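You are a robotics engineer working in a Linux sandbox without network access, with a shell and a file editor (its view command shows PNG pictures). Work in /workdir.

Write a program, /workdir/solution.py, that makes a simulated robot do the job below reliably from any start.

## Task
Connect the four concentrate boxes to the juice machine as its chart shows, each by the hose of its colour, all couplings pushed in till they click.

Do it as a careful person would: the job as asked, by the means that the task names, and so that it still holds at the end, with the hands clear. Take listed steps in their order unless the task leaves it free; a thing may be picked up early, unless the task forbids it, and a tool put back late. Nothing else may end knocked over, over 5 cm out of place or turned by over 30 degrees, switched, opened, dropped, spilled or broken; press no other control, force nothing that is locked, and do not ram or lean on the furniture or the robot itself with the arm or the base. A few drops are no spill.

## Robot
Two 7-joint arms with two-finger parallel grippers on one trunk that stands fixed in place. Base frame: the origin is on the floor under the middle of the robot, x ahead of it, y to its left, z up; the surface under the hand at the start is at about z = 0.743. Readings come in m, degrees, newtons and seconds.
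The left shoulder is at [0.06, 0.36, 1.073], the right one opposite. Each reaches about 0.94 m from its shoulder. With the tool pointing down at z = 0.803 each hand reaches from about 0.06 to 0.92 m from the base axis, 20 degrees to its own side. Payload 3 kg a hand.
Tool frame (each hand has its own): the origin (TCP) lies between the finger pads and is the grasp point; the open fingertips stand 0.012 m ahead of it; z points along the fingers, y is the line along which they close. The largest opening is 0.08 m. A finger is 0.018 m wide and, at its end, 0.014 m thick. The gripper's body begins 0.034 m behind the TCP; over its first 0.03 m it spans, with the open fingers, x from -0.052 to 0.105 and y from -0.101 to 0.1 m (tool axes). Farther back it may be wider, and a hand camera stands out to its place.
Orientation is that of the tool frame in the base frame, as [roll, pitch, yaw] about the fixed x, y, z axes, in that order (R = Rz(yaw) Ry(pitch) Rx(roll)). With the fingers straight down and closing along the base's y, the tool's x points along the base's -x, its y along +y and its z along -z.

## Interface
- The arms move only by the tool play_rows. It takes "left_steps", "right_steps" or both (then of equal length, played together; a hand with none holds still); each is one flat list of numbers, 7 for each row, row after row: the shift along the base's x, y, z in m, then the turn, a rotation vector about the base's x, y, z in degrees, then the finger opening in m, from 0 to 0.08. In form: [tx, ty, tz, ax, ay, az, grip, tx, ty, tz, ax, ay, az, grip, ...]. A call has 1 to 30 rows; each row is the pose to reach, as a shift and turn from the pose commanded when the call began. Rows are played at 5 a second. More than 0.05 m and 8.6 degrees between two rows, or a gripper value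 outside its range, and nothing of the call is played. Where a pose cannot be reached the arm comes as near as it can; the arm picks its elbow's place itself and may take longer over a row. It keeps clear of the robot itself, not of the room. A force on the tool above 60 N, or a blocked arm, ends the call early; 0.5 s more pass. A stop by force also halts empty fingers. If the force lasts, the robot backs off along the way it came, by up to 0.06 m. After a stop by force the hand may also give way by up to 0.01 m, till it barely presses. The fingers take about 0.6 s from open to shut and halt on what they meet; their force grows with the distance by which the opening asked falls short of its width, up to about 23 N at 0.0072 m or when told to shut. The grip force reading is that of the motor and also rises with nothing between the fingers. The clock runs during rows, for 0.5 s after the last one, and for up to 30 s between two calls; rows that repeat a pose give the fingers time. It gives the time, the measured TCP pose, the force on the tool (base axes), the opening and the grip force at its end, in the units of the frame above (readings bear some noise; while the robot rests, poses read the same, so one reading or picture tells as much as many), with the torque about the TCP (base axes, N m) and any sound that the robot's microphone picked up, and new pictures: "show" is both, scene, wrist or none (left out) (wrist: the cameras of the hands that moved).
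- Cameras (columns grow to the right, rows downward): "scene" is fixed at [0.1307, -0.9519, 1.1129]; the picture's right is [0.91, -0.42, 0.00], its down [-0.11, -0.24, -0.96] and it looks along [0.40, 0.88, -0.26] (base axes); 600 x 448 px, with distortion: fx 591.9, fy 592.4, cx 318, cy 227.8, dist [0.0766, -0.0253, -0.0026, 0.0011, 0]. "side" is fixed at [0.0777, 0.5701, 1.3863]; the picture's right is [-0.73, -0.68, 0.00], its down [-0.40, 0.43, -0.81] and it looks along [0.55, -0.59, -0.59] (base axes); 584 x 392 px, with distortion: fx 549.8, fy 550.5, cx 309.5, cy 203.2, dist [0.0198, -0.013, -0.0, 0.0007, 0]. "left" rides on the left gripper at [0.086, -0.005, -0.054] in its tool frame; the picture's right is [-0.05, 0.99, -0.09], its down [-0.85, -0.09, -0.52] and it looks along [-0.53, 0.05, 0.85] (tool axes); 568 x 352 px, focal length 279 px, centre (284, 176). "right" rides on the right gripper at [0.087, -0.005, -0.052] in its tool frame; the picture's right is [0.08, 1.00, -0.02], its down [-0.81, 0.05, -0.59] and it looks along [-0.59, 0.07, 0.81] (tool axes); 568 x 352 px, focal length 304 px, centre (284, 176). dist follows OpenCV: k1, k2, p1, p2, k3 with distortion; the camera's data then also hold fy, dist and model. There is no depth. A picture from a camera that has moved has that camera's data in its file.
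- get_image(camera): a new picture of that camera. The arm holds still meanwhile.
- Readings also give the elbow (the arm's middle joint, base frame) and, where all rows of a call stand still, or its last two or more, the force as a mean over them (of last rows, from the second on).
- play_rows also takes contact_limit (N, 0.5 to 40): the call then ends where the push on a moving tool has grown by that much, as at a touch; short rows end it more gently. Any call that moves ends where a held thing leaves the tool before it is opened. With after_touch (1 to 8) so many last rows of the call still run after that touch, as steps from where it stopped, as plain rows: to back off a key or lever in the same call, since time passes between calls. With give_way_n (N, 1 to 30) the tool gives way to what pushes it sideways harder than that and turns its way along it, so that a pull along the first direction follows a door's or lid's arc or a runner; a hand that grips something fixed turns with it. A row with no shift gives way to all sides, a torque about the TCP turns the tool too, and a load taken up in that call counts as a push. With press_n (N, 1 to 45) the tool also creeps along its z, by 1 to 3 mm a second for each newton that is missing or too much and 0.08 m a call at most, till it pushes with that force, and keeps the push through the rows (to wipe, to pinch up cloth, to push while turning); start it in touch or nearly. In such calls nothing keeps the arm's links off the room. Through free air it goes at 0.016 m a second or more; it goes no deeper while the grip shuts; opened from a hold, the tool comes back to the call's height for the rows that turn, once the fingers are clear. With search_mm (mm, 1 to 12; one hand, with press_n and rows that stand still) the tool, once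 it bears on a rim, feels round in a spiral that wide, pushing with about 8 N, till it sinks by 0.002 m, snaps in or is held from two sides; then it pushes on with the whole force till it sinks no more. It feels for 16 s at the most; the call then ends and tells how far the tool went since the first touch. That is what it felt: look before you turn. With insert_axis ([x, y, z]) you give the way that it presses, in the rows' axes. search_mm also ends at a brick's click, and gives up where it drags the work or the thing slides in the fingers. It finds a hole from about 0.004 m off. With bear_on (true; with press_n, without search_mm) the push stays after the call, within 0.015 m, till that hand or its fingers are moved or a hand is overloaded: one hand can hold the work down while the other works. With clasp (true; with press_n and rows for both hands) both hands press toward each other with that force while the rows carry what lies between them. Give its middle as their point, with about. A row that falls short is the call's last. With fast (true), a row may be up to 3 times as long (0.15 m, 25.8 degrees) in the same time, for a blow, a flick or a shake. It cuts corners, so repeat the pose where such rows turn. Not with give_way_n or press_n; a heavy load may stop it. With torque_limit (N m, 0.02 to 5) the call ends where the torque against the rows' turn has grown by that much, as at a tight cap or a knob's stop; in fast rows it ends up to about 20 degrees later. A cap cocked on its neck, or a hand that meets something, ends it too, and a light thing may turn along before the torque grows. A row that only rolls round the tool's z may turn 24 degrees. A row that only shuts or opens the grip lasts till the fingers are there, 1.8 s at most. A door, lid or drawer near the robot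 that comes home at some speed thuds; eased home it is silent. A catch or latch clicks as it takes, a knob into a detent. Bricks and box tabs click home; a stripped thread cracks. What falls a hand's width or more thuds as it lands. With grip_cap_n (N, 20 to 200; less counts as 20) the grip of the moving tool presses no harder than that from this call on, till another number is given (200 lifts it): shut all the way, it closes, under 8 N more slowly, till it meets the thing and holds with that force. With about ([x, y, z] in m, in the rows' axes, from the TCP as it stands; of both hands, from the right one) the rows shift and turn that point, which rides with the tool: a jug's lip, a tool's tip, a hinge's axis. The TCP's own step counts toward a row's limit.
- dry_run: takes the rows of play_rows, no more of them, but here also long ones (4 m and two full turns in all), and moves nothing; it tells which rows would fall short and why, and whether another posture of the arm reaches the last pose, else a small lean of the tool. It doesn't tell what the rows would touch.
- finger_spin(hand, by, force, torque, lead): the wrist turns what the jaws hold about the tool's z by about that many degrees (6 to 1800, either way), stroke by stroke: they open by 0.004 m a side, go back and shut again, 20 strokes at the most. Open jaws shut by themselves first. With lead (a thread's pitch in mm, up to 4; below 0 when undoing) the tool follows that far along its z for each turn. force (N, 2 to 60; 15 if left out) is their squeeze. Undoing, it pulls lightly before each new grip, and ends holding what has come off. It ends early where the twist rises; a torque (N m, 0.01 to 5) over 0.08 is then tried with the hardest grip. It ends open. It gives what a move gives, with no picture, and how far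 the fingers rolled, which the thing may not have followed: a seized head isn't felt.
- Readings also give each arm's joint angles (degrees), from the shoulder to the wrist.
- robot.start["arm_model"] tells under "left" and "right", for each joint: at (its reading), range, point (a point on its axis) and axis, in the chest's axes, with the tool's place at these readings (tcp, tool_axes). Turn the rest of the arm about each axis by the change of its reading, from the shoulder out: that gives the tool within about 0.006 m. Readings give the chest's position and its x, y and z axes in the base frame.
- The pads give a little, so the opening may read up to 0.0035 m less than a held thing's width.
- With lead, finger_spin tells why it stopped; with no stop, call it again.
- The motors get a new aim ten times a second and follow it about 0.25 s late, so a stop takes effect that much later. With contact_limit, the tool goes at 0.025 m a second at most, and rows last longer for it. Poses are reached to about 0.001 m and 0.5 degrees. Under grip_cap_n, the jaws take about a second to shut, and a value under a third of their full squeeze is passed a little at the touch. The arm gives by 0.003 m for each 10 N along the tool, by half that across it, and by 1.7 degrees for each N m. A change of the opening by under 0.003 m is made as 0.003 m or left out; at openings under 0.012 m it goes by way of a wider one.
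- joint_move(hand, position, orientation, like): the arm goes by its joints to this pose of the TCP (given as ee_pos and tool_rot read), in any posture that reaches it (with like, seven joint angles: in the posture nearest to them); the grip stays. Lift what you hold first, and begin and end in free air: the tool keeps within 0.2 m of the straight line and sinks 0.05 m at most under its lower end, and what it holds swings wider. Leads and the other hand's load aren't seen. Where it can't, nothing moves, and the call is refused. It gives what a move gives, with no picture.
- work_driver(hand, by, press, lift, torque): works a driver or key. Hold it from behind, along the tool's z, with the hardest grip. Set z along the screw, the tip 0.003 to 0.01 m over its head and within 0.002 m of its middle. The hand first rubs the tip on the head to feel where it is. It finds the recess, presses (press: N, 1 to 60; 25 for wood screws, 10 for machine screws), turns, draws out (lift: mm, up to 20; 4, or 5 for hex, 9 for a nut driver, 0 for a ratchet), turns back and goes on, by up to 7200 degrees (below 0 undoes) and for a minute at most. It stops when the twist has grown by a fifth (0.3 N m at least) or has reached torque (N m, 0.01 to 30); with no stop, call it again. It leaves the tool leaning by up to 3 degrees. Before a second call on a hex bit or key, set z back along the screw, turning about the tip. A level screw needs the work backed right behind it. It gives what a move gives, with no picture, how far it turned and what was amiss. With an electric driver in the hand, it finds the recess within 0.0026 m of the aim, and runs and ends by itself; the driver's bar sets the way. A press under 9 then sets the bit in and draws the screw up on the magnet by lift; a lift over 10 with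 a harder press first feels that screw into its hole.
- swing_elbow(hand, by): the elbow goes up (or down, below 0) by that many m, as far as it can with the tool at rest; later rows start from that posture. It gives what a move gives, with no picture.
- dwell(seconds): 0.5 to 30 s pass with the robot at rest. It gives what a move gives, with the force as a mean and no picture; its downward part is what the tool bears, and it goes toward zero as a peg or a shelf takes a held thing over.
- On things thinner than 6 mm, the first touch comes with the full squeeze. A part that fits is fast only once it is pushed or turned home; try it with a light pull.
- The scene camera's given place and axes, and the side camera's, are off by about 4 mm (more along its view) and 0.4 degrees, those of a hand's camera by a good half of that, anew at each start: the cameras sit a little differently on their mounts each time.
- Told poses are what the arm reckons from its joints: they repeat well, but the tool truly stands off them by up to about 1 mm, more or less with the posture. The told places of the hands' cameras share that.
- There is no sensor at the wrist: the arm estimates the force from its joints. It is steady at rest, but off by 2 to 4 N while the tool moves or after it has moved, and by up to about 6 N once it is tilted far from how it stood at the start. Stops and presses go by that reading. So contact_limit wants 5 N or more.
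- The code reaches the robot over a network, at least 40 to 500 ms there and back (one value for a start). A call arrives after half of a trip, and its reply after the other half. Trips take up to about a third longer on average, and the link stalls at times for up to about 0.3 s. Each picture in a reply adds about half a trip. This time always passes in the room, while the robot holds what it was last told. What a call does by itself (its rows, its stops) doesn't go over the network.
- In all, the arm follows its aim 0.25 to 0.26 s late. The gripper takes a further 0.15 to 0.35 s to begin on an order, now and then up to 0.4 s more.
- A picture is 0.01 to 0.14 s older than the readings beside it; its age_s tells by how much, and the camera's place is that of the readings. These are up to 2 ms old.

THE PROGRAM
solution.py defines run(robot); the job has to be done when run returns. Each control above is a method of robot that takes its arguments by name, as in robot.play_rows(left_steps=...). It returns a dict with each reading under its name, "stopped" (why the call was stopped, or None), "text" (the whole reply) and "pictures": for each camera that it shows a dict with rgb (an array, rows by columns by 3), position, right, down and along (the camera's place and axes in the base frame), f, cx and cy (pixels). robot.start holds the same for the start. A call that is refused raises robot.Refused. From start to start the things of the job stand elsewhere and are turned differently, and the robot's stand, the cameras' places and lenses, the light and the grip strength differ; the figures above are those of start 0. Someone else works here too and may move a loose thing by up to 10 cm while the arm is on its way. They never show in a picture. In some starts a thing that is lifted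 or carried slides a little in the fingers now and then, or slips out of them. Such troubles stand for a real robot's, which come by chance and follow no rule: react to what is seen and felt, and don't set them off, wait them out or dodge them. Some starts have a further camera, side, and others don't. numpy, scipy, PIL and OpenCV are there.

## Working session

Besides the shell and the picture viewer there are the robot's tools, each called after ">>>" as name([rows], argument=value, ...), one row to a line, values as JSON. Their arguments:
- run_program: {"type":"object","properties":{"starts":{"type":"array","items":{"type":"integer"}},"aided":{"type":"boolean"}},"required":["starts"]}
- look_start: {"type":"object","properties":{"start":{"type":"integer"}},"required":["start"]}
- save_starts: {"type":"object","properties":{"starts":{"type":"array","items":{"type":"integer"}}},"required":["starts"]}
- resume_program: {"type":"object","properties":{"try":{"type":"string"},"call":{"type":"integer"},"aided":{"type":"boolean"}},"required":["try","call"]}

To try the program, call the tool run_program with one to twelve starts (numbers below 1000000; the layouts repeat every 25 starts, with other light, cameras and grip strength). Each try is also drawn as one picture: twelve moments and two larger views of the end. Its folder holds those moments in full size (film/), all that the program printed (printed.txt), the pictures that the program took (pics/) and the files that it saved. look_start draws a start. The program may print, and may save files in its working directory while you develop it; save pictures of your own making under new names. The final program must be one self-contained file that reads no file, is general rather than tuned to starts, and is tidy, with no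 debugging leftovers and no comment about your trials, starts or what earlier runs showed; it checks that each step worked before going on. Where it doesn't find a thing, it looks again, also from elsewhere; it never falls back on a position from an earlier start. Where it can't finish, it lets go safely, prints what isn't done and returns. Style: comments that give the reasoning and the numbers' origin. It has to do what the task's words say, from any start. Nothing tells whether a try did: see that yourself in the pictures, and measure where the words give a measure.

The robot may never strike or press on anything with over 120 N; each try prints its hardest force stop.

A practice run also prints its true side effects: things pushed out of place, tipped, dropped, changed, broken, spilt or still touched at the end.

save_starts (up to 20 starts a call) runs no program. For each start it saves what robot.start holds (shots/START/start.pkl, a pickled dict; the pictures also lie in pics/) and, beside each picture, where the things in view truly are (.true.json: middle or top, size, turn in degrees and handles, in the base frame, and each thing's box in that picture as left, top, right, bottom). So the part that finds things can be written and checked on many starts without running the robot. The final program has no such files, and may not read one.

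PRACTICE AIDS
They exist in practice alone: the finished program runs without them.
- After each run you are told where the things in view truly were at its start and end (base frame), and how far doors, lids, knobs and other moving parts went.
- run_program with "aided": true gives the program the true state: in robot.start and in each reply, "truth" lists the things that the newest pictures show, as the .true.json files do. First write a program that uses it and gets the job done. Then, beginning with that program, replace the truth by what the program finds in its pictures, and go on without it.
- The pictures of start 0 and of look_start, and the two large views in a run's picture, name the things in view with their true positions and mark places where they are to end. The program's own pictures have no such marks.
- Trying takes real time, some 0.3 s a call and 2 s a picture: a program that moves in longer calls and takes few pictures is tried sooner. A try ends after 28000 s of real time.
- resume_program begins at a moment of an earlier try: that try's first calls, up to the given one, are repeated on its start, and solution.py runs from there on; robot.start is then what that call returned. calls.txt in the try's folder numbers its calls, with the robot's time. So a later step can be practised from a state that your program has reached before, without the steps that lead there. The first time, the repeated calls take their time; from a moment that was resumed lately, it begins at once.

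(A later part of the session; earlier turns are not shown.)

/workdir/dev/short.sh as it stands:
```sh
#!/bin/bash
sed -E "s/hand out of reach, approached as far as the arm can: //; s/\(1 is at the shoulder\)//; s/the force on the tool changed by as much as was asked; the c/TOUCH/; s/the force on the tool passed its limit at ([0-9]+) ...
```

```bash
cd /workdir && cat src/e_bench.py src/f_grip.py src/dev_tail.py
```

```text
# ---------------------------------------------------------------------- looking at the table

# When a look fails, the next one is taken from this much elsewhere.
VIEW_SHIFTS = np.array([[0, 0, 0], [-0.04, 0.08, 0.06], [0.03, -0.08, 0.04]])
# The same, to the left and upward, for tries at a hole; the search finds it from 4 mm off.
AIMS = ((0, 0.0005), (0, -0.003), (0.004, 0), (-0.004, 0), (0, -0.007), (0, 0.004))


class Unfinished(Exception):
    """The job can't be taken any further."""


@dataclass(frozen=True)
class End:
    """One end of a hose, named for where it belongs: at the "machine" or at its "box"."""
    colour: str
    goal: str

    @property
    def other(self):
        return End(self.colour, "box" if self.goal == "machine" else "machine")


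ENDS = [End(colour, goal) for colour in COLOURS for goal in ("machine", "box")]


class Bench:
    """What is known of the things on the table, and the looks that tell it."""

    def __init__(self, arms):
        self.arms = arms
        self.casts, self.offsets = dict.fromkeys(HANDS, 1.0), dict.fromkeys(HANDS, 0.0)
        self.ports, self.boxes = {}, {}  # by colour
        self.loose = {}  # the frames of the couplings that lie about, by end
        self.hidden = {}  # the same for one that is only reckoned from its hose
        self.half_in = set()  # the ends that stand in their holes without having clicked
        self.clicked = set()  # the ends that were heard to go home
        self.plugged = set()  # those of them that are still seen there
        self.views = []  # of the hoses as they now lie
        self.port_error = 0.0  # how far to the left of where they were seen the ports were felt
        self.aims = {end: itertools.cycle(AIMS) for end in ENDS}
        self.tried = {end: [] for end in ENDS}  # the poses of grips that led to no hole
        self.toil = dict.fromkeys(ENDS, 0)  # one for each move of an end, three for each that failed

    def hole(self, end):
        """The frame of the port or socket for an end; x leads into it."""
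        if end.goal == "machine":
            return Frame(np.array([0, PORT_Y[self.ports[end.colour]] + self.port_error, HOLE_HEIGHT]))
        box = self.boxes[end.colour]
        return Frame(box.world([-BOX_DEPTH / 2, 0, HOLE_HEIGHT]), box.heading)

    def place_box(self, colour, socket):
        self.boxes[colour] = Frame(socket.world([BOX_DEPTH / 2, 0, 0]) * [1, 1, 0], socket.heading)
        NOTE['boxes'] = {c: (b.origin, b.heading) for c, b in self.boxes.items()}  #dev

    def side(self, end):
        """1 for the end that belongs on its hose's left, -1 for the other."""
        return np.sign(self.hole(end).origin[1] - self.hole(end.other).origin[1])

    def tall_things(self):
        return [CABINET, PORT_BLOCK] + [box_outline(box.origin, box.heading) for box in self.boxes.values()]

    def obstacles(self):
        """The outlines of all that a hand on the table has to keep off."""
        stubs = [rectangle(hole.origin, hole.heading, -0.042, 0, 0.011) for hole in map(self.hole, self.plugged)]
        return self.tall_things() + stubs

    def has_room(self, end, depth):
        """Whether a hand can bring an end so deep into its hole."""
        pose = plug_pose(self.hole(end), depth)
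        return hand_room(pose.at, pose.heading, pose.tilt, self.tall_things()) > 0

    def view(self, hand):
        return View(self.arms.picture(hand), self.arms.frame, self.casts[hand], self.offsets[hand])

    def overview(self, tilt, shift):
        """A view of each half of the table from above its front edge."""
        self.arms.opening = dict.fromkeys(HANDS, 0.08)
        poses = {hand: camera_pose(shift + [-0.36, 0.27 * side, 0.5], 0, tilt) for hand, side in HANDS.items()}
        self.arms.play({hand: [pose] for hand, pose in poses.items()})
        for hand, pose in poses.items():
            self.arms.untwist(hand, pose)
        return [self.view(hand) for hand in HANDS]

    def locate_machine(self):
        """Find the machine, take up its frame and read its chart."""
        for shift in VIEW_SHIFTS:
            self.arms.frame = base = Frame(np.zeros(3))
            self.arms.play({hand: [Pose(shift + [0.45, 0.24 * side, 1.15], -22 * side, 38)]
                            for hand, side in HANDS.items()})
            pictures = {hand: self.arms.picture(hand) for hand in HANDS}
            self.offsets = {hand: camera_offset(View(pictures[hand], base), self.arms.pose(hand)) for hand in HANDS}
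            machine = find_machine([View(pictures[hand], base, offset=self.offsets[hand]) for hand in HANDS])
            log('machine', machine); NOTE['machine'] = machine and (machine.origin, machine.heading)  #dev
            if machine is None:
                continue
            self.arms.frame, self.casts = machine, dict.fromkeys(HANDS, 1.0)
            self.casts = dict(zip(HANDS, map(colour_cast, self.overview(-7, shift))))
            self.ports = read_chart([View(pictures[hand], machine, self.casts[hand], self.offsets[hand]) for hand in HANDS])
            log('ports', self.ports); NOTE['casts'] = self.casts; NOTE['offsets'] = self.offsets  #dev
            if self.ports:
                return
        raise Unfinished("the machine's chart can't be read")

    def locate_boxes(self):
        for shift in VIEW_SHIFTS:
            boxes = find_boxes(self.overview(17, shift))
            if boxes:
                self.boxes = boxes
                NOTE['boxes'] = {c: (b.origin, b.heading) for c, b in boxes.items()}  #dev
                return
        raise Unfinished("the four boxes can't be made out")

    def add_view(self, view):
        """Keep a view of the hoses, without the colours of the chart and the boxes."""
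        view.blank(grid([0.042, 0.4], [-0.16, 0.16], [0.05, 0.44]))
        for box in self.boxes.values():
            view.blank(box.world(grid([-0.084, 0.084], [-0.056, 0.056], [0.015, 0.195])))
        self.views.append(view)

    def check_plugged(self, views):
        """A click is trusted while anything of the coupling shows, since hoses may hide most of it.
        After a pop, the one that shows least has come off."""
        fills = {end: filling(views, end.colour, self.hole(end)) for end in ENDS}
        emptiest = sorted(self.clicked, key=fills.get)[:self.arms.heard["pop"]]
        self.arms.heard["pop"] = 0
        self.clicked -= {end for end in emptiest if fills[end] < 0.22}
        self.plugged = {end for end in self.clicked if fills[end] > 0.05}
        self.half_in = {end for end in ENDS if fills[end] > 0.3} - self.clicked
        log('  filled', ' '.join('%.2f' % fills[e] + '*' * (e in self.clicked) for e in ENDS))  #dev
        if self.plugged != self.clicked: log('NOTE unseen', self.clicked - self.plugged)  #dev
        if self.half_in: log('NOTE half', self.half_in)  #dev

    def locate_couplings(self, shift):
        views = self.overview(-7, shift)
        self.check_plugged(views)
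        self.views, self.loose, self.hidden = [], {}, {}
        for view in views:
            self.add_view(view)
        for colour in {end.colour for end in ENDS if end not in self.plugged}:
            self.locate_ends(colour)
        self.half_in -= self.loose.keys()
        self.mark_couplings()

    def locate_ends(self, colour):
        """Find the loose ends of one hose; the one further left is to go to the hole further left."""
        ends = sorted((end for end in ENDS if end.colour == colour and end not in self.plugged), key=self.side)
        fits = [(score, coupling) for view, side in zip(self.views, HANDS.values())
                for score, coupling in fit_couplings(view, colour, np.array([-0.13, 0.28 * side, HEX_WIDTH / 2]),
                                                     steps(0, 345, 15), 0.24, 0.32, 0.002, least=0.25)
                if not self.is_plugged(view, coupling)]
        found = [coupling for score, coupling in distinct(fits, 0.04)[:len(ends)] if score > SURE_COUPLING]
        log('couplings', colour, ['%.2f %.3f %.3f %d' % (s, *c.origin[:2], wrap(c.heading)) for s, c in distinct(fits, 0.04)[:3]])  #dev
        record = self.loose
        if fits and not found and len(ends) == 2:  # poor fits are pieces of the hose, which lead to an end
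            traces = [trace_hose(self.views, colour, piece) for _, piece in distinct(fits, 0.04)[:8]]
            *_, before, last = max(traces, key=len)
            found, record = [Frame(last + 3 * (last - before), heading_of(last - before))], self.hidden
        for coupling in found:
            rest = [other.origin for other in found if other is not coupling]
            far = rest[0] if rest else trace_hose(self.views, colour, coupling)[-1]
            record[ends[-1] if coupling.origin[1] > far[1] else ends[0]] = coupling

    def mark_couplings(self):
        """Glare turns parts of an orange coupling yellow; they mustn't pass for another hose."""
        for view, (end, coupling) in itertools.product(self.views, self.loose.items()):
            view.blank(coupling.world(grid([-0.016, 0.016], [-0.011, 0.011], [0, 0.004])), keep=end.colour)

    def is_plugged(self, view, coupling):
        """Whether what seems to lie on the table is a plugged coupling higher up on the same ray."""
        ray = view.position - coupling.origin
        raised = coupling.origin + ray * (HOLE_HEIGHT - coupling.origin[2]) / ray[2]
        return any(np.linalg.norm(self.hole(end).world([-HEX_LENGTH / 2, 0, 0]) - raised) < 0.022
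                   for end in self.plugged | self.half_in)

    def hose(self, end):
        """Points 1 cm apart from an end along its hose. An end that is hidden or hangs over the edge
        is reckoned from the other one, as if the unseen rest of the hose ran straight on."""
        known = self.loose | self.hidden
        if end in known:
            return trace_hose(self.views, end.colour, known[end])
        hole = self.hole(end.other)
        other = known.get(end.other, Frame(hole.world([-HEX_LENGTH / 2, 0, 0]), hole.heading))
        seen = trace_hose(self.views, end.colour, other)
        rest = np.arange(1, 100 * HOSE_LENGTH + 5 - len(seen))
        return np.vstack([seen, seen[-1] + np.outer(rest, seen[-1] - seen[-2]) * [1, 1, 0]])[::-1]

    def look_at_socket(self, hand, end):
        """Correct a box's place by its socket, seen from straight ahead. False if it isn't there."""
        hole = self.hole(end)
        self.arms.opening[hand] = 0.08
        self.approach(hand, Pose(hole.world([-0.17, 0, 0]), hole.heading))
        NOTE['hole'] = (hole.origin, hole.heading, end.colour)  #dev
        socket = find_socket(self.view(hand), hole)
        NOTE.pop('hole')  #dev
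        if socket:
            self.place_box(end.colour, socket)
        return socket is not None

    def look_closer(self, hand, end, pose):
        """Look down on where an end is to be gripped. False if its coupling is no longer there."""
        self.arms.opening[hand] = 0.08
        self.approach(hand, pose)
        self.add_view(self.view(hand))
        view, coupling = self.views[-1], self.loose.get(end)
        if coupling is None or view.distance(coupling.world(grid([-0.03, 0.03], [-0.01, 0.01], 0))).max() > 1:
            return True
        fits = list(fit_couplings(view, end.colour, coupling.origin, coupling.heading + steps(-24, 24, 3), 0.02, 0.02, 0.001))
        log('closer', end, ['%.2f %.3f %.3f %d' % (s, *c.origin[:2], wrap(c.heading)) for s, c in fits])  #dev
        self.loose[end] = best_of(fits) or coupling
        self.mark_couplings()
        return bool(fits)

    def approach(self, hand, pose):
        """Bring a hand over a pose, from the front so as to miss the machine; the other one makes room."""
        other, = HANDS.keys() - {hand}
        aside = Pose(self.arms.frame.local([0.4, 0.55 * HANDS[other], 1.2]), 0)
        return self.arms.play({hand: way_out(pose)[:0:-1], other: [aside]})

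    def descend(self, hand, pose):
        return self.approach(hand, pose) and self.arms.feel(hand, way_out(pose)[0], pose)

    def withdraw(self, hand):
        """Take an empty hand up by feel: a plugged hose that has caught on it could tip its box. If
        one has, the hand goes down again and slips out from under it."""
        arms, start = self.arms, self.arms.pose(hand)
        for way in (0, 90, -90, 180):
            if arms.feel(hand, *way_out(arms.pose(hand))):
                return
            if not arms.last["stopped"]:
                break
            log('NOTE hooked')  #dev
            low = start.shifted(0.01 * UP)
            arms.feel(hand, low, low.shifted(0.05 * direction(start.heading + way)))
        # The wrist can't right itself here; in free air the next overview will see to that.
        high = arms.pose(hand).at_height(0.4)
        arms.feel(hand, high, high.shifted(min(0, -0.25 - high.at[0]) * direction(0)))


def way_out(pose):
    """Upright, then straight up, then forward to pass the machine, and higher than a hose reaches.
    Over the boxes the hand keeps its lean, without which it may not reach that far."""
    over = pose.upright(TRAVEL_HEIGHT)
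    front = over.shifted([min(0, -0.12 - over.at[0]), 0, 0.06])
    if pose.at[2] > OVER_BOXES:
        return [pose, pose.at_height(TRAVEL_HEIGHT), front]
    return [pose.upright(pose.at[2] + 0.07), over, front]


# --------------------------------------------------------------------------- backing the boxes

def is_ready(bench, colour):
    """Whether a box may stay as it is: backed within the cameras' error, in reach of its hose, and
    square enough to leave the hand room at all holes near it."""
    box, (low, high) = bench.boxes[colour], slot_limits(bench.ports[colour])
    roomy = all(bench.has_room(end, NIPPLE_LENGTH) for end in set(ENDS) - bench.plugged
                if abs(bench.hole(end).origin[1] - box.origin[1]) < 0.19)
    return (is_backed(box.origin, box.heading, *((12, 0.01) if roomy else (3.5, 0.007)))
            and all(low - 0.008 < y < high + 0.008 for _, y, _ in box.world(grid([-0.08, 0.08], 0, 0))))


def do_push(bench, push):
    arms, hand, rest, stalls = bench.arms, push.hand, push.path, 0
    arms.opening[hand] = push.opening
    if bench.descend(hand, rest[0]):
        # A box sticks and slips. At 8 mm a second its jerks stay small, and 40 N is more than it
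        # needs. After a stop the push goes on from there, for as long as it gets further.
        while len(rest) > 1 and stalls < 2:
            if arms.move(hand, *rest[1:7], step=0.002, contact_limit=max(40 - np.linalg.norm(arms.force(hand)), 10)):
                rest, stalls = rest[6:], 0
                continue
            here = arms.pose(hand).at
            made = np.argmin([np.linalg.norm(pose.at - here) for pose in rest])
            rest = [pose.shifted((here - rest[made].at) * [0.5, 0.5, 0]) for pose in rest[made:]]
            stalls = 0 if made else stalls + 1
        first, touch, here = push.path[0], push.path[RUN_UP], arms.pose(hand)
< truncated lines 277-286 >
...lues():
            movable = [colour for colour, box in bench.boxes.items()
                       if box.origin[1] * side > 0 and End(colour, "box") not in bench.plugged
                       and not is_ready(bench, colour) and sum(push.colour == colour for push in tried) < 9]
            if movable:
                plans.append(plan_pushes(bench.arms, bench.boxes, movable, bench.ports, tried))
                log('plan', ' ; '.join('%s z%d%s n%d > %.3f %.3f %.0f' % (p.colour, 100 * p.path[0].at[2], '*' * (p.opening > .02), len(p.path), *p.result.origin[:2], p.result.heading) for p in plans[-1]))  #dev
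        if not any(plans):
            return
        for plan in filter(None, plans):
            do_push(bench, plan[0])
            tried.append(plan[0])


# ------------------------------------------------------------------------------ planning grips

# The pads have to cover half of the hexagon, or it pivots between them. Leaning as far as the table
# lets the camera, the gripper's lug then stays 3 mm short of a box when the coupling is home.
PLUG_TILT, PLUG_GRIP = 30, np.array([-0.011, 0, 0.0065])
OPENING = HEX_WIDTH + 0.016  # enough for the cameras' error; any wider takes neighbours along


@dataclass
class Grip:
    hand: str
    pose: Pose
    opening: float  # 0 for a rake with the shut fingertips
    set_down: Pose = None  # only for a grip that moves an end to where it can be taken for plugging
    lift: float = 0.0


def plug_pose(hole, depth, y=0.0, z=0.0):
    """The tool pose that holds a coupling's nipple so deep in a hole."""
    return Pose(hole.world(PLUG_GRIP + [depth - NIPPLE_LENGTH - HEX_LENGTH / 2, y, z]), hole.heading, PLUG_TILT)


def tightness(bench, hand, at, heading, tilt):
    """From 0 to 1 as poses come within 3 cm of an obstacle or of the arm's limits; inf beyond."""
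    margin = np.minimum(hand_room(at, heading, tilt, bench.obstacles()) - 0.006, bench.arms.access(hand, at, heading, tilt))
    return np.where(margin > 0, ramp(margin, 0.03, 0), np.inf)


def clutter(bench, colour, at, heading, half_length, half_width):
    """How many cm of hose of other colours lie in a rectangle round each place."""
    patch = grid(steps(-half_length, half_length, 0.003), steps(-half_width, half_width, 0.003), 0).reshape(-1, 3)
    points = at[:, None] * [1, 1, 0] + turned(patch, heading[:, None]) + HOSE_WIDTH * UP
    paint = ramp(paint_at(bench.views, set(COLOURS) - {colour}, points), 0.15, 0.6)
    return 100 * paint.sum(1) * 0.003 ** 2 / HOSE_WIDTH


def meets_coupling(bench, end, at, heading, tilt, opening):
    """Whether the fingers would land on another coupling, or the camera of a leaning hand, which
    rides 0.1 m behind them and 1 cm up."""
    others = [rectangle(coupling.origin, coupling.heading, -HEX_LENGTH / 2, HEX_LENGTH / 2, HEX_WIDTH / 2)
              for other, coupling in bench.loose.items() if other != end] + [CABINET]
    fingers = gap(rectangle(at, heading, -0.01, 0.014, opening / 2 + 0.014), others)
    camera = gap(rectangle(at, heading, -0.115, -0.085, 0.018), others)
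    return (fingers < 0) | (camera < 0) & (tilt == PLUG_TILT)


def plug_trouble(bench, end, hand, place, heading, spare=0.0):
    """How awkward it is to plug couplings that lie so; above 1 it won't do."""
    arms, hole, side = bench.arms, bench.hole(end), bench.side(end)
    at = place + turned(PLUG_GRIP, heading) + PLUG_GRIP[2] * UP
    # Turning the coupling the other way round to its hole would put a loop into the hose.
    no_loop = np.abs(side * arms.unwound(hand, at, heading) - 90) < 180
    reached = arms.reserve(hand, hole.world([-0.02, 0, 0]), hole.heading, PLUG_TILT) > 0
    trouble = (0.5 + 50 * spare) * tightness(bench, hand, at, heading, PLUG_TILT) + 2 * (overhang(at) > 0)
    trouble += clutter(bench, end.colour, place, heading, 0.024 + spare, 0.031 + spare)
    trouble += meets_coupling(bench, end, at, heading, PLUG_TILT, OPENING)
    return np.where(no_loop & reached, trouble, np.inf)


def plug_grip(bench, end):
    """The grip that takes an end straight to its hole, or None. It may be a little askew, since the
    closing fingers turn the coupling into line. One that was tried in vain isn't tried again."""
    def is_new(pose):
        return all(np.linalg.norm(old.at - pose.at) > 0.008 or abs(wrap(old.heading - pose.heading)) > 14
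                   for old in bench.tried[end])

    hole = bench.hole(end)
    coupling = bench.loose.get(end, hole)
    midway = (coupling.origin + hole.origin) / 2
    hands = sorted(HANDS, key=lambda hand: np.linalg.norm(bench.arms.shoulder(hand) - midway))
    if end not in bench.loose:
        pose = plug_pose(hole, 0.006)
        return Grip(hands[0], pose, OPENING) if end in bench.half_in and is_new(pose) else None
    for skew, hand in itertools.product((0, -10, 10, -20, 20), hands):
        pose = Pose(coupling.world(PLUG_GRIP), coupling.heading + skew, PLUG_TILT)
        place = Frame(pose.at, pose.heading).world([-PLUG_GRIP])
        if is_new(pose) and plug_trouble(bench, end, hand, place, np.array([pose.heading]), abs(skew) / 5000) < 1:
            return Grip(hand, pose, OPENING + abs(skew) / 2500)
    return None


def fingertip_drop(tilt):
    """How far the fingertips reach below the TCP."""
    return 0.012 * np.cos(np.radians(tilt)) + 0.009 * np.sin(np.radians(tilt))


def holds(bench, end, hose):
    """Ways to take hold of an end, as (cost, index of the hose's point, skew, grip): by the hexagon
    or by the hose, also askew."""
    index = np.array([0, *range(4, min(len(hose) - 2, 35), 2)])
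    seen = np.where(index, paint_at(bench.views, [end.colour], hose[None, index])[0] > 0.1, end in bench.loose)
    seen &= overhang(hose[index]) < 0.01
    along = heading_of(hose[np.maximum(index - 1, 0)] - hose[index + 1])
    lift = 0.08 + np.minimum(index, 16) / 400  # a hose that drags low sweeps the others along
    for hand, tilt, flip, skew in itertools.product(HANDS, (5, PLUG_TILT), (0, 180), (0, -20, 20, -40, 40)):
        heading, opening = along + flip + skew, OPENING + abs(skew) / 1600
        at = hose[index] * [1, 1, 0] + (fingertip_drop(tilt) + 0.0005) * UP
        beside = clutter(bench, end.colour, at, heading, 0.015, opening / 2 + 0.014)
        cost = tightness(bench, hand, at, heading, tilt) + (skew / 36) ** 2 + tilt / 100 + index / 8
        cost += np.minimum(beside, 3) * np.where(index, 1.5, 0.4)
        cost += 5 * meets_coupling(bench, end, at, heading, tilt, opening)
        # The hexagon is tall enough to be gripped over the top of a hose that lies beside it.
        at[0, 2] += HOSE_WIDTH * (beside[0] > 0.3)
        for i in np.flatnonzero(seen & np.isfinite(cost)):
            yield cost[i], index[i], skew, Grip(hand, Pose(at[i], heading[i], tilt), opening, lift=lift[i])


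def foresee(hose, index, shift, twist):
    """For shifts of a held point of a hose: how the hose turns there, how far it is drawn along, and
    where its end comes to lie and head. The hose swings about a point 0.3 m further on. A short end
    rides along with the hand and keeps 70 % of a further twist; a long one droops and follows as a
    trailer does, on a tractrix."""
    held, anchor, tail = hose[index], hose[min(index + 30, len(hose) - 1)], hose[0] - hose[index]
    turn = wrap(heading_of(held + shift - anchor) - heading_of(held - anchor))
    drawn = np.linalg.norm(held + shift - anchor, axis=1) - np.linalg.norm(held - anchor)
    aside = np.radians(wrap(heading_of(tail) - heading_of(-shift)))
    fading = np.exp(-100 * np.linalg.norm(shift, axis=1) / max(index, 1))
    trailing = np.degrees(2 * np.arctan(np.tan(aside / 2) * fading) - aside)
    end_turn = turn + 0.7 * twist + ramp(index, 10, 22) * (trailing - turn)
    return turn + twist, drawn, held + shift + turned(tail, end_turn), heading_of(hose[0] - hose[1]) + end_turn


def resting_place(bench, end, hose, index, skew, grip):
    """The best pose in which to let go of a hold, and its cost."""
    twists = [0] if index else steps(-60, 60, 30)
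    moves = grid(steps(-0.21, 0.21, 0.015), steps(-0.22, 0.22, 0.02), twists).reshape(-1, 3)
    shift, twist = moves * [1, 1, 0], moves[:, 2]
    turn, drawn, place, facing = foresee(hose, index, shift, twist)
    at, heading = grip.pose.at + shift, grip.pose.heading - skew + turn
    cost = np.linalg.norm(shift, axis=1) / 0.2 + (twist / 40) ** 2 + tightness(bench, grip.hand, at, heading, grip.pose.tilt)
    # Nothing may fall: a long end is hard to foresee, and the other end may have to be drawn up.
    tied = end.other in bench.plugged
    cost += overhang(place, (0.045 if tied else 0.07) + index / 600) / 0.012 + index * np.maximum(-shift[:, 0], 0)
    if not tied and end.other not in bench.loose and overhang(hose[-1]):
        cost += np.maximum(HOSE_LENGTH - len(hose) / 100 - drawn, 0) / 0.02
    # A hose is too stiff to be shoved, now or later on the way back to its hole: it would spring
    # back, make a loop or push its other end over the edge.
    side = bench.side(end)
    beyond = side * place[:, 1] - max(side * hose[0, 1], side * bench.hole(end).origin[1] + 0.1)
    cost += np.maximum(drawn / 0.1, -drawn / 0.025) + np.maximum(beyond, 0) / 0.08
    start = bench.arms.unwound(grip.hand, grip.pose.at, grip.pose.heading)
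    possible = np.abs(bench.arms.unwound(grip.hand, at, heading) - start) < 150
    possible &= (np.linalg.norm(place - hose[0], axis=1) > 0.025) & (overhang(at, 0.03) == 0)
    if tied:
        possible &= np.linalg.norm(at - bench.hole(end.other).origin, axis=1) < HOSE_LENGTH - index / 100
    possible &= cost < cost[possible].min(initial=np.inf) + 7
    if not possible.any():
        return np.inf, None
    trouble = [plug_trouble(bench, end, hand, place[possible], facing[possible], 0.015) for hand in HANDS]
    cost = cost[possible] + 2 * np.minimum(np.min(trouble, 0), 8)
    return cost.min(), Pose(at[possible][cost.argmin()], heading[possible][cost.argmin()], grip.pose.tilt)


def rakes(bench, end, hose):
    """Ways to draw an end forward with the shut fingertips, as (cost, grip). Edge on, the hand gets
    behind a hose that lies too near the boxes for it to close across it."""
    distances = steps(0, 0.16, 0.01)
    places = hose[0] - np.outer(distances, direction(0))
    distance = distances[np.argmax(gap(rectangle(places, 0, 0, 0, 0), bench.obstacles()) > 0.13)]
    index = np.arange(min(len(hose) - 1, 16) if distance > 0.02 else 0)
    along, behind = heading_of(hose[index] - hose[index + 1]), np.where(index < 4, 0.024, 0.015)[:, None]
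    for hand, heading, tilt in itertools.product(HANDS, (0, -15, 15, -30, 30), (12, 25)) if len(index) else ():
        at = hose[index] * [1, 1, 0] + behind * direction(heading) + (fingertip_drop(tilt) + 0.0012) * UP
        headings = np.full(len(index), heading)
        cost = 2.8 + tightness(bench, hand, at, headings, tilt) + index / 5 + tilt / 50 + abs(heading) / 60
        cost += np.minimum(clutter(bench, end.colour, at, headings, 0.012, 0.018), 3)
        cost += 5 * meets_coupling(bench, end, at, headings, tilt, 0) + (wrap(along - heading - 90, 180) / 30) ** 2
        for i in np.flatnonzero(np.isfinite(cost) & (np.abs(wrap(along, 180)) > 35)):
            pose = Pose(at[i], heading, tilt)
            yield cost[i], Grip(hand, pose, 0, pose.shifted(-(distance + 0.01) * direction(0)))


def freeing_grip(bench, end):
    """A grip that moves an end to where it can be taken for plugging, or None. Holds like those
    tried before count as worse."""
    def doubted(options):
        return sorted(((cost + sum(2 for old in bench.tried[end] if np.linalg.norm(old.at - grip.pose.at) < 0.025),
                        *rest, grip) for cost, *rest, grip in options), key=lambda option: option[0])

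    hose, kinds = bench.hose(end), set()
    (least, best), *_ = doubted(rakes(bench, end, hose)) or [(np.inf, None)]
    if best: log('  rake %.2f' % least, best)  #dev
    for cost, index, skew, grip in doubted(holds(bench, end, hose)):
        forward = direction(grip.pose.heading) @ (hose[index] - hose[index + 1]) > 0
        kind = (index // 4, grip.hand, forward)
        if kind not in kinds and cost + 0.5 < least:  # hardly any move costs less than that
            kinds.add(kind)
            more, grip.set_down = resting_place(bench, end, hose, index, skew, grip)
            if cost + more < least:
                log('  hold %.2f + %.2f at %d skew %d of %d' % (cost, more, index, skew, len(hose)))  #dev
                best, least = grip, cost + more
    return best




import sys, pickle, time
_out = sys.stdout
_log = open('log.txt', 'w', buffering=1)
_n = [0, 0]
np.set_printoptions(precision=4, suppress=True, linewidth=200)
def log(*a): print(*a, file=_log)
def trace_call(arms, paths, options, final=True):
    l = arms.last; _n[1] += 1
    extra = [x[:150] for x in l['text'].split('\n') if not x.startswith(('left', 'right', 'chest', 'clock', 'pictures', 'truth', 'stop')) or 'reach' in x[:40] or 'clear' in x[:80]]
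    options = {k: round(v) for k, v in options.items() if k not in ('insert_axis', 'about')}
    for h in paths:
        p = arms.pose(h)
        if .012 < l[h + '_finger_gap'] < .022 and l.get('truth'):
            T = [Pose(p.at, 0, 30).rotation.apply(p.rotation.inv().apply(arms.frame.local(t['centre']) - p.at)) for t in l['truth'] if 'coupling' in t['name']]
            T = [t for t in T if np.linalg.norm(t) < .04]
            if T: extra = extra + ['IN %.0f %.0f' % (T[0][0] * 1000, T[0][2] * 1000)]
        miss = np.linalg.norm(paths[h][-1].at - p.at) if len(paths[h]) and final else 0
        log(f"  c{_n[1]} t{l['clock']} {h[0]}", p.at, '%.0f %.0f %.0f' % (p.heading, p.tilt, p.roll), 'F', l[h + '_force'], 'g', l[h + '_finger_gap'], 'J', ' '.join('%d' % l[h + '_joint angles'][k] for k in (2, 4, 5, 6)),
            'MISS %.3f' % miss if miss > .004 and not l['stopped'] else '', {k: v for k, v in options.items() if k != 'insert_axis'} or '', (l['stopped'] or '').split('): ')[-1][:60], extra or '')
def trace_picture(arms, hand, reply):
    _n[0] += 1; _n[1] += 1
    log(f'  c{_n[1]} real {time.strftime("%H:%M:%S")} picture p{_n[0]:03d}_{hand}')
    pickle.dump({'pic': reply['pictures'][hand], 'truth': reply.get('truth'), 'state': {k: v for k, v in arms.last.items() if k not in ('pictures', 'truth')}, 'note': dict(NOTE)}, open(f'p{_n[0]:03d}_{hand}.pkl', 'wb'))
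NOTE = {}

Pose.__repr__ = lambda p: '(%.3f %.3f %.4f h%d t%d)' % (*p.at, wrap(p.heading), p.tilt)
End.__repr__ = lambda e: e.colour + '/' + e.goal
Grip.__repr__ = lambda g: f'{g.hand} {g.pose}' + ' rake' * (not g.opening) + (f' -> {g.set_down}' if g.set_down else '')
def resumed(robot, origin, heading):
    if 'arm_model' not in robot.start:
        robot.start['arm_model'] = pickle.load(open('/workdir/shots/0/start.pkl','rb'))['arm_model']
    b = Bench(Arms(robot)); b.arms.frame = Frame(np.array(origin), heading)
    for h in HANDS: b.arms.opening[h] = round(b.arms.gap(h), 3)
    return b
```

```bash
cd /workdir; cat dev/sum.sh dev/seg.sh; dev/sum.sh 046
```

```text
#!/bin/bash
# one line per step of each try
for d in runs/$1*; do echo "== $d $(grep -oE 'real [0-9:]+' $d/log.txt | sed -n '1p;$p' | tr '\n' ' ') untwist $(grep -c untwist $d/log.txt) reach $(grep -c 'out of reach' $d/log.txt)"
python - $d <<'PY'
import sys,re
out=[];c=''
for l in open(sys.argv[1]+'/log.txt'):
    m=re.match(r'  c(\d+)',l)
    if m: c=m[1]
    if l.startswith('plan'): out.append('P'+l[5:6].strip())
    elif l.startswith('NEXT'): w=l.split(); out.append('| c%s %s'%(c,'none' if w[1]=='None' else w[1][0]+w[1].split('/')[1][0]))
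    elif l.startswith('GRIP'): out.append(l.split()[1][0].upper()+('rake' if 'rake' in l else 'free' if '->' in l else ''))
    elif l.startswith('take failed'): out.append('TAKE!')
    elif l.startswith('  depth'): out.append('+' if 'True' in l else '-')
    elif l.startswith('plug') and 'NONE' in l: out.append('NONE!')
    elif l.startswith('closer') and '[]' in l: out.append('GONE!')
    elif l.startswith('NOTE'): out.append(l[5:].strip())
    elif 'out of reach' in l: out.append('reach%s!'%c)
    elif 'passed its limit' in l: out.append('OVER%s!'%c)
    elif re.search('left the|slip|thud',l): out.append('slip%s!'%c)
print(' '.join(out))
PY
done
#!/bin/bash
# log lines of a try from one call to another
awk -v a=$2 -v b=$3 '{ if (match($1,/^c[0-9]+$/)) c=substr($1,2)+0; if (c>=a && c<=b) print }' runs/$1/log.txt | sed -E 's/ real [0-9:]+ picture//; s/ t[0-9]+\.[0-9] / /; s/([ [-])0\./\1./g' | dev/short.sh ${4:-200}
== runs/046_start700 real 22:39:33 real 23:03:46  untwist 2 reach 2
Po Py Pg Pp OVER36! | c55 gb Lfree | c70 gb R elbow reach81! - - + | c93 gm Rrake | c105 gm Rfree | c119 gm R elbow reach127! - - + | c139 pb R - - - - + | c163 pm Rfree | c177 pm R - - + | c197 ob Lrake hooked | c211 ob L - - + | c233 om Lfree | c247 om R - - + | c266 yb R - - - - - - + | c291 ym R - - +
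== runs/046_start701 real 22:38:28 real 23:42:19  untwist 7 reach 0
Po Py Po Pp Pg | c66 ob Lfree | c80 ob L - - - - - - - + | c107 om Rrake | c119 om Rfree | c134 om L - - - - - - + | c159 pb R - - - - - - - + | c186 pm Rfree slip198! slip198! | c201 pm R - - - - NONE! | c228 pm Rfree | c242 pm L - - - - NONE! | c269 pm L - - - - NONE! | c296 yb Rfree | c310 yb R - - - - - - - - + | c338 ym Rfree | c352 ym Rfree | c368 ym R - - - - - - - + | c395 gb R - - - - - - OVER414! - + | c423 gm Rfree | c438 gm Rfree | c452 gm Rfree | c466 gm Rrake hooked | c481 gm Rfree | c495 gm Rrake | c507 gm Rfree hooked | c523 gm Rrake | c535 gm Rfree | c549 pm Lfree | c563 gm Rrake TAKE! | c576 gm Rrake | c588 pm Lfree | c602 gm Lfree TAKE! | c615 pm R - - - - - - - - + | c641 gm Rfree | c655 gm Rfree | c669 gm Rfree hooked | c685 gm Rfree
== runs/046_start702 real 22:39:35 real 22:54:02  untwist 4 reach 2
Po Py Pg Pp | c52 ob L + | c71 om Lfree | c85 om R - - - - - + | c107 pb R + | c127 pm R + | c145 yb R elbow reach156! | c165 ym Rfree | c179 ym R elbow reach188! + | c199 gb R + | c219 gm R +
== runs/046_start704 real 22:39:01 real 23:09:49  untwist 4 reach 1
Po Py Pp | c47 yb Lrake | c59 yb Rfree TAKE! Pg | c82 yb Lfree TAKE! | c95 yb Lfree | c109 yb Rfree | c123 ob L elbow - - + | c146 om Lfree | c160 om L - - - + | c181 pb Lfree | c196 pb R - - - - - + | c222 pm GONE! | c230 pm GONE! | c238 pm Lrake TAKE! | c251 gb L elbow reach261! - - - - + | c277 gm L - - + | c297 pm Rfree | c312 pm Lrake hooked | c326 pm L - - - - + | c348 ym Lfree | c362 ym R - - + | c383 yb R - - - +
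== runs/046_start711 real 22:39:01 real 22:59:38  untwist 2 reach 0
Pg Py Po Po | c57 ob Lfree | c73 ob L - - - - - - - + | c101 om R - - - + | c121 pb R - - - - - - + | c147 pm Lfree | c161 pm R - - - - NONE! | c190 pm R - - - - NONE! | c220 pm R - - - - NONE!
== runs/046_start713 real 22:39:03 real 23:23:14  untwist 3 reach 1
Pg Pp OVER14! OVER15! OVER16! OVER17! OVER18! OVER19! OVER21! Po Py Po | c77 ob Lfree | c91 ob L TAKE! | c106 ob Lfree | c120 ob L - + | c141 om R elbow reach149! - - - - + | c163 pb R TAKE! | c178 pb Rfree | c192 pb R - + | c214 pm R - - - + | c235 yb Rfree | c250 yb R - - - - - - + | c276 ym Lfree | c290 ym Lfree | c304 ym Lfree | c318 ym Rfree TAKE! | c332 ym Rfree | c346 ym Rrake hooked | c360 ym Lfree TAKE! | c373 gb Lfree | c387 gb Rfree | c401 gb Lfree TAKE! | c415 gb Rfree | c429 gb Lfree TAKE! | c445 ym Lfree | c459 ym Lfree | c473 ym Lfree | c487 ym Lfree TAKE! | c501 ym Rfree | c515 gm R - - - + | c536 gb Lfree TAKE! | c551 gb Lfree | c565 gb Rfree | c580 gb R - - - - + | c604 ym R - - - +
== runs/046_start715 real 22:39:36 real 23:07:58  untwist 4 reach 0
Po Py Pg Pp Pp Pp Pp Pp Pp Pp Pp Pp | c119 yb Rfree | c133 yb R - - - + | c155 ym Lrake | c167 ym Rfree | c181 ym R - + | c199 gb L elbow - + | c222 gm R - + | c241 pb Rfree | c255 ob Lfree TAKE! | c269 ob Lrake hooked | c283 ob Lfree | c297 ob L - - + | c318 om Rrake | c330 om Rfree | c345 om L - + | c364 pb R - - + | c387 pm R - +
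== runs/046_start718 real 22:39:03 real 23:07:08  untwist 3 reach 0
Pg Py Po Pp | c49 ob Lrake | c61 ob Lfree | c77 ob L - - - + | c101 om R - - - - NONE! | c128 om R - - - - - + | c150 gb R - - - - - - - - - - regrip - - - - - - regrip NONE! slip196! Pg | c210 pb R - - - - - + | c236 pm Rfree | c251 pm R - - - - - - - + | c276 yb R - - - - - + | c301 ym R - - - - NONE! | c329 ym R - - - - - - - + | c355 none | c361 none | c367 none | c373 none
== runs/046_start719 real 22:38:30 real 22:55:29  untwist 1 reach 1
Po Py Pg Pp Po | c64 ob Lfree | c78 ob L - + | c99 om Rrake | c111 om R - - - + | c132 gb L elbow reach143! - + | c155 gm L - + | c174 pb R - - + | c196 pm L - + | c214 yb Rfree | c228 yb R - + | c248 ym R - +
== runs/046_start720 real 22:38:30 real 23:09:44  untwist 5 reach 0
Pg Pp Po | c50 ob Lfree | c65 ob L - - - - - + | c90 om Lfree | c104 om L - - - - - - - + | c128 gb L - - - - - + | c154 gm L - - - - + | c176 pb R - - - - - + | c201 pm Lfree | c215 pm Lfree | c229 pm Lfree | c244 pm L - - - + | c265 yb R OVER274! NONE! | c285 yb Rfree | c299 yb R - - - - - OVER317! + | c324 ym Lfree | c339 ym Rfree | c353 ym L - - - +
== runs/046_start721 real 22:38:30 real 23:04:15  untwist 2 reach 0
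Po Py Pg Pp | c59 pb R - - - - - - + | c84 pm Lrake | c96 pm L - - + | c115 ob Lfree | c129 ob L - - - - - - + | c155 om Lfree | c169 om L - - - - NONE! | c197 om L - - - - - - - + | c222 yb Rfree | c236 yb R - - - - - - + | c262 ym R - - - - + | c284 gb L - - - - - - + | c309 gm R - - - - - - - +
== runs/046_start723 real 22:39:37 real 23:11:15  untwist 3 reach 2
Pg Pp OVER13! Pg Py Pg Po | c82 ob Lfree | c96 ob L - - - - - - - + | c123 om Rrake | c135 om R - - - - NONE! | c163 om R - - - + | c184 gb Lrake hooked | c198 gb Lfree | c213 gb Lfree | c227 pb R - - - - NONE! | c257 pb R - - - - - - OVER276! + | c283 pm R - - - - + | c305 yb Rfree | c320 gb R - - - - OVER337! + reach341! reach342! | c345 gm R - - - + | c367 yb R - - - - - - - OVER387! + | c394 ym R - - - - +
```

```bash
cd /workdir && dev/seg.sh 046_start701 208 224 220; echo; dev/seg.sh 046_start701 250 262 220; echo;  dev/seg.sh 046_start701 622 638 220
```

```text
 c208 r [-.0571 .0849 .0717] 0 30 0 F [-1.0,-.5,-1.4] g .0179 J -21 -24 9 64 {cl11} ['IN 6 -5']
 c209 r [-.0575 .0857 .0571] 0 30 0 F [-.6,-.7,1.5] g .0179 J -22 -24 8 65 {cl11} ['IN 6 -5']
 c210 r [-.0406 .0863 .0569] 0 30 0 F [-.9,-2.2,-.6] g .0179 J -20 -23 9 63 {cl7} TOUCH ['IN 6 -5']
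 c211 r [-.0355 .0855 .0579] 0 29 -0 F [-3.4,-2.5,.2] g .0179 J -18 -22 11 61 {pr18,se6} SANK; the comm ['went: [.0042,-.0009,.0008]','IN 5 -5']
 depth [ .0065 -.0001 .0014] False slack .0000
 c212 r [-.0356 .0854 .0573] 0 30 -0 F [-12.4,-3.3,.6] g .0179 J -20 -23 10 62 ['IN 5 -5']
 depth [ .0064 -.0002 .0008] False slack .0000
 c213 r [-.0354 .0849 .0577] 0 29 0 F [-3.4,.0,.9] g .0179 J -18 -22 10 60 {pr18,se6} SANK; the comm ['went: [.0002,-.0005,.0004]','IN 6 -5']
 depth [ .0066 -.0007 .0012] False slack .0000
 c214 r [-.0353 .0854 .0574] -0 29 -0 F [-13.3,-2.5,2.7] g .0179 J -19 -22 10 61 ['IN 6 -5']
 depth [ .0067 -.0002 .0009] False slack .0000
 c215 p039_right
 c216 r [-.0353 .0853 .0573] -0 30 0 F [1.2,.6,.1] g .0179 J -20 -22 10 62 MISS .004 ['IN 6 -5']
 c217 r [-.0582 .085 .058 ] -0 30 -0 F [-.3,-.2,-.9] g .0179 J -22 -23 8 64 ['IN 6 -4']
plug purple/machine NONE
 c218 r [-.1879 .1317 .1 ] 60 -0 -0 F [-.5,-.6,-.2] g .0179 J 17 -15 39 -6 {cl11} ['IN 7 -5']
 c219 r [-.1722 .1575 .0399] 60 30 -0 F [-2.5,-.3,-.4] g .0179 J 13 -19 -8 -6 {cl11} ['IN 6 -4']
 c220 r [-.1727 .1572 .0178] 60 30 0 F [-2.0,-.2,2.1] g .0179 J 13 -19 -9 -6 {cl7} ['IN 7 -4']
 c221 r [-.1728 .1574 .0181] 60 30 0 F [-1.9,-.2,2.0] g .0338 J 13 -19 -9 -6 
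 c222 r [-.1883 .1307 .31 ] 60 -0 -0 F [-1.4,.2,.1] g .0338 J 21 -6 63 -11 {cl11} 
 c223 l [-.2625 .2745 .4748] 0 17 -0 F [-1.0,-.9,2.2] g .0802 J 6 -2 60 17 
 c223 r [-.261 -.2643 .4745] 0 17 0 F [.0,-.5,-1.1] g .0802 J 4 1 64 4 
 c224 p040_left

 c250 l [-.057 .0855 .0543] -0 30 0 F [.5,-.2,2.8] g .0171 J -15 -29 7 59 {cl11} ['IN 10 -7']
 c251 l [-.0457 .0852 .0535] -0 30 0 F [-2.8,-1.9,.3] g .0171 J -14 -29 8 57 {cl7} TOUCH ['IN 10 -6']
 c252 l [-.0398 .0848 .0581] -0 30 1 F [-.8,-.6,-.2] g .0171 J -13 -28 10 56 {pr18,se6} SANK; the comm ['went: [.0058,-.0007,.0047]','IN 10 -7']
 depth [ .0022 -.0008 .0016] False slack .0000
 c253 l [-.0397 .085 .0581] -0 30 0 F [-11.7,2.5,1.3] g .0171 J -12 -27 10 56 ['IN 10 -7']
 depth [ .0023 -.0006 .0016] False slack .0000
 c254 l [-.0395 .0859 .0581] -1 30 0 F [-3.4,-1.4,.2] g .0171 J -12 -27 9 54 {pr18,se6} SANK; the comm ['went: [.0001,.0007,.0]','IN 9 -7']
 depth [.0025 .0003 .0016] False slack .0000
 c255 l [-.0396 .0854 .0579] -0 30 1 F [-12.9,2.9,2.4] g .0171 J -13 -27 10 55 ['IN 9 -6']
 depth [ .0024 -.0002 .0014] False slack .0000
 c256 p048_left
 c257 l [-.0396 .0855 .0579] -0 30 0 F [1.6,-2.1,-.9] g .0171 J -13 -27 9 55 MISS .004 ['IN 9 -6']
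 c258 l [-.0584 .0853 .0579] -0 30 0 F [1.6,-2.4,-1.3] g .0171 J -15 -28 7 57 ['IN 9 -6']
plug purple/machine NONE
 c259 l [-.1791 .1498 .1005] 33 0 -0 F [.2,-1.0,1.5] g .0171 J 4 -3 33 61 {cl11} ['IN 10 -6']
 c260 l [-.1543 .1659 .0412] 34 30 -0 F [-.5,.1,.4] g .0171 J -29 -38 13 102 {cl11} ['IN 10 -7']
 c261 l [-.154 .1661 .0171] 33 30 0 F [.3,.1,.1] g .0171 J -29 -38 12 103 {cl7} ['IN 10 -7']
 c262 l [-.1539 .1662 .0171] 33 30 0 F [.1,.1,.1] g .0342 J -29 -38 12 103 

 c622 r [-.1239 .0823 .1 ] 23 -0 0 F [-1.7,-1.7,-.7] g .0182 J 10 -9 40 19 {cl11} ['IN 7 -6']
 c623 r [-.0577 .0844 .0716] 0 30 -0 F [-1.2,-3.1,-1.0] g .0182 J -21 -26 9 66 {cl11} ['IN 8 -6']
 c624 r [-.0575 .0812 .0564] 0 30 -0 F [.2,-.9,.9] g .0182 J -21 -26 7 66 {cl11} ['IN 7 -6']
 c625 r [-.0432 .081 .0554] -0 30 0 F [-3.1,-1.9,1.8] g .0182 J -19 -25 8 64 {cl7} TOUCH ['IN 7 -6']
 c626 r [-.0361 .0851 .0577] -0 29 1 F [-1.1,-1.3,-.7] g .0182 J -18 -24 10 63 {pr18,se6} SANK; the comm ['went: [.0072,.0033,.0019]','IN 7 -6']
 depth [.0059 .0001 .0012] False slack .0000
 c627 r [-.0356 .0852 .0574] 0 30 -0 F [-10.7,-1.3,-.4] g .0182 J -19 -24 10 63 ['IN 7 -6']
 depth [.0064 .0001 .0009] False slack .0000
 c628 r [-.0335 .0849 .0563] 0 31 0 F [-3.9,-1.5,1.6] g .0182 J -21 -24 8 64 {pr18,se6} SANK; the comm ['went: [.0021,-.0006,-.0009]','IN 7 -6']
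 depth [ .0085 -.0002 -.0002] False slack .0000
 c629 r [-.0333 .0851 .0564] -0 30 0 F [-13.0,-2.8,.3] g .0182 J -19 -24 10 63 ['IN 7 -6']
 depth [ .0087 .0001 -.0001] False slack .0000
 c630 r [-.0333 .0851 .0564] -0 30 -0 F [-10.0,-1.4,.0] g .0182 J -19 -23 10 63 ['IN 7 -6']
 depth [ .0087 .0001 -.0001] False slack .0000
 c631 r [-.0332 .0851 .0563] -0 30 -0 F [-10.8,.2,-.3] g .0182 J -19 -23 10 62 ['IN 7 -6']
 depth [ .0088 .0001 -.0002] False slack .0000
 c632 r [-.0313 .0849 .0548] 0 30 0 F [-4.9,-1.4,-3.5] g .0182 J -18 -23 10 61 ['IN 6 -5']
 depth [ .0107 -.0001 -.0017] False slack .0000
 c633 r [-.0296 .085 .0546] 0 30 -0 F [-5.5,2.7,-2.2] g .0182 J -19 -23 10 62 ['IN 7 -5']
 depth [ .0124 -.0001 -.0019] False slack .0000
 c634 r [-.0269 .0851 .0545] -0 30 0 F [-5.7,.0,-.1] g .0182 J -19 -23 10 62 ['heard: snap','IN 7 -6']
 depth [ .0151 .0001 -.002 ] True slack .0000
plug purple/machine CLICK
 c635 r [-.0269 .0851 .0545] -0 30 0 F [-1.7,-1.6,1.6] g .0342 J -19 -22 10 62 
 c636 r [-.0652 .0842 .0858] -0 30 0 F [-.2,-.8,-1.2] g .0342 J -23 -24 9 64 {cl11} 
 c637 r [-.0651 .0841 .0856] -0 30 0 F [-.2,-.9,-1.1] g .0342 J -23 -24 9 64 
 c638 r [-.1196 .0841 .3107] 0 0 0 F [-.7,-.6,-1.3] g .0342 J 3 -1 64 38 {cl11} 
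```

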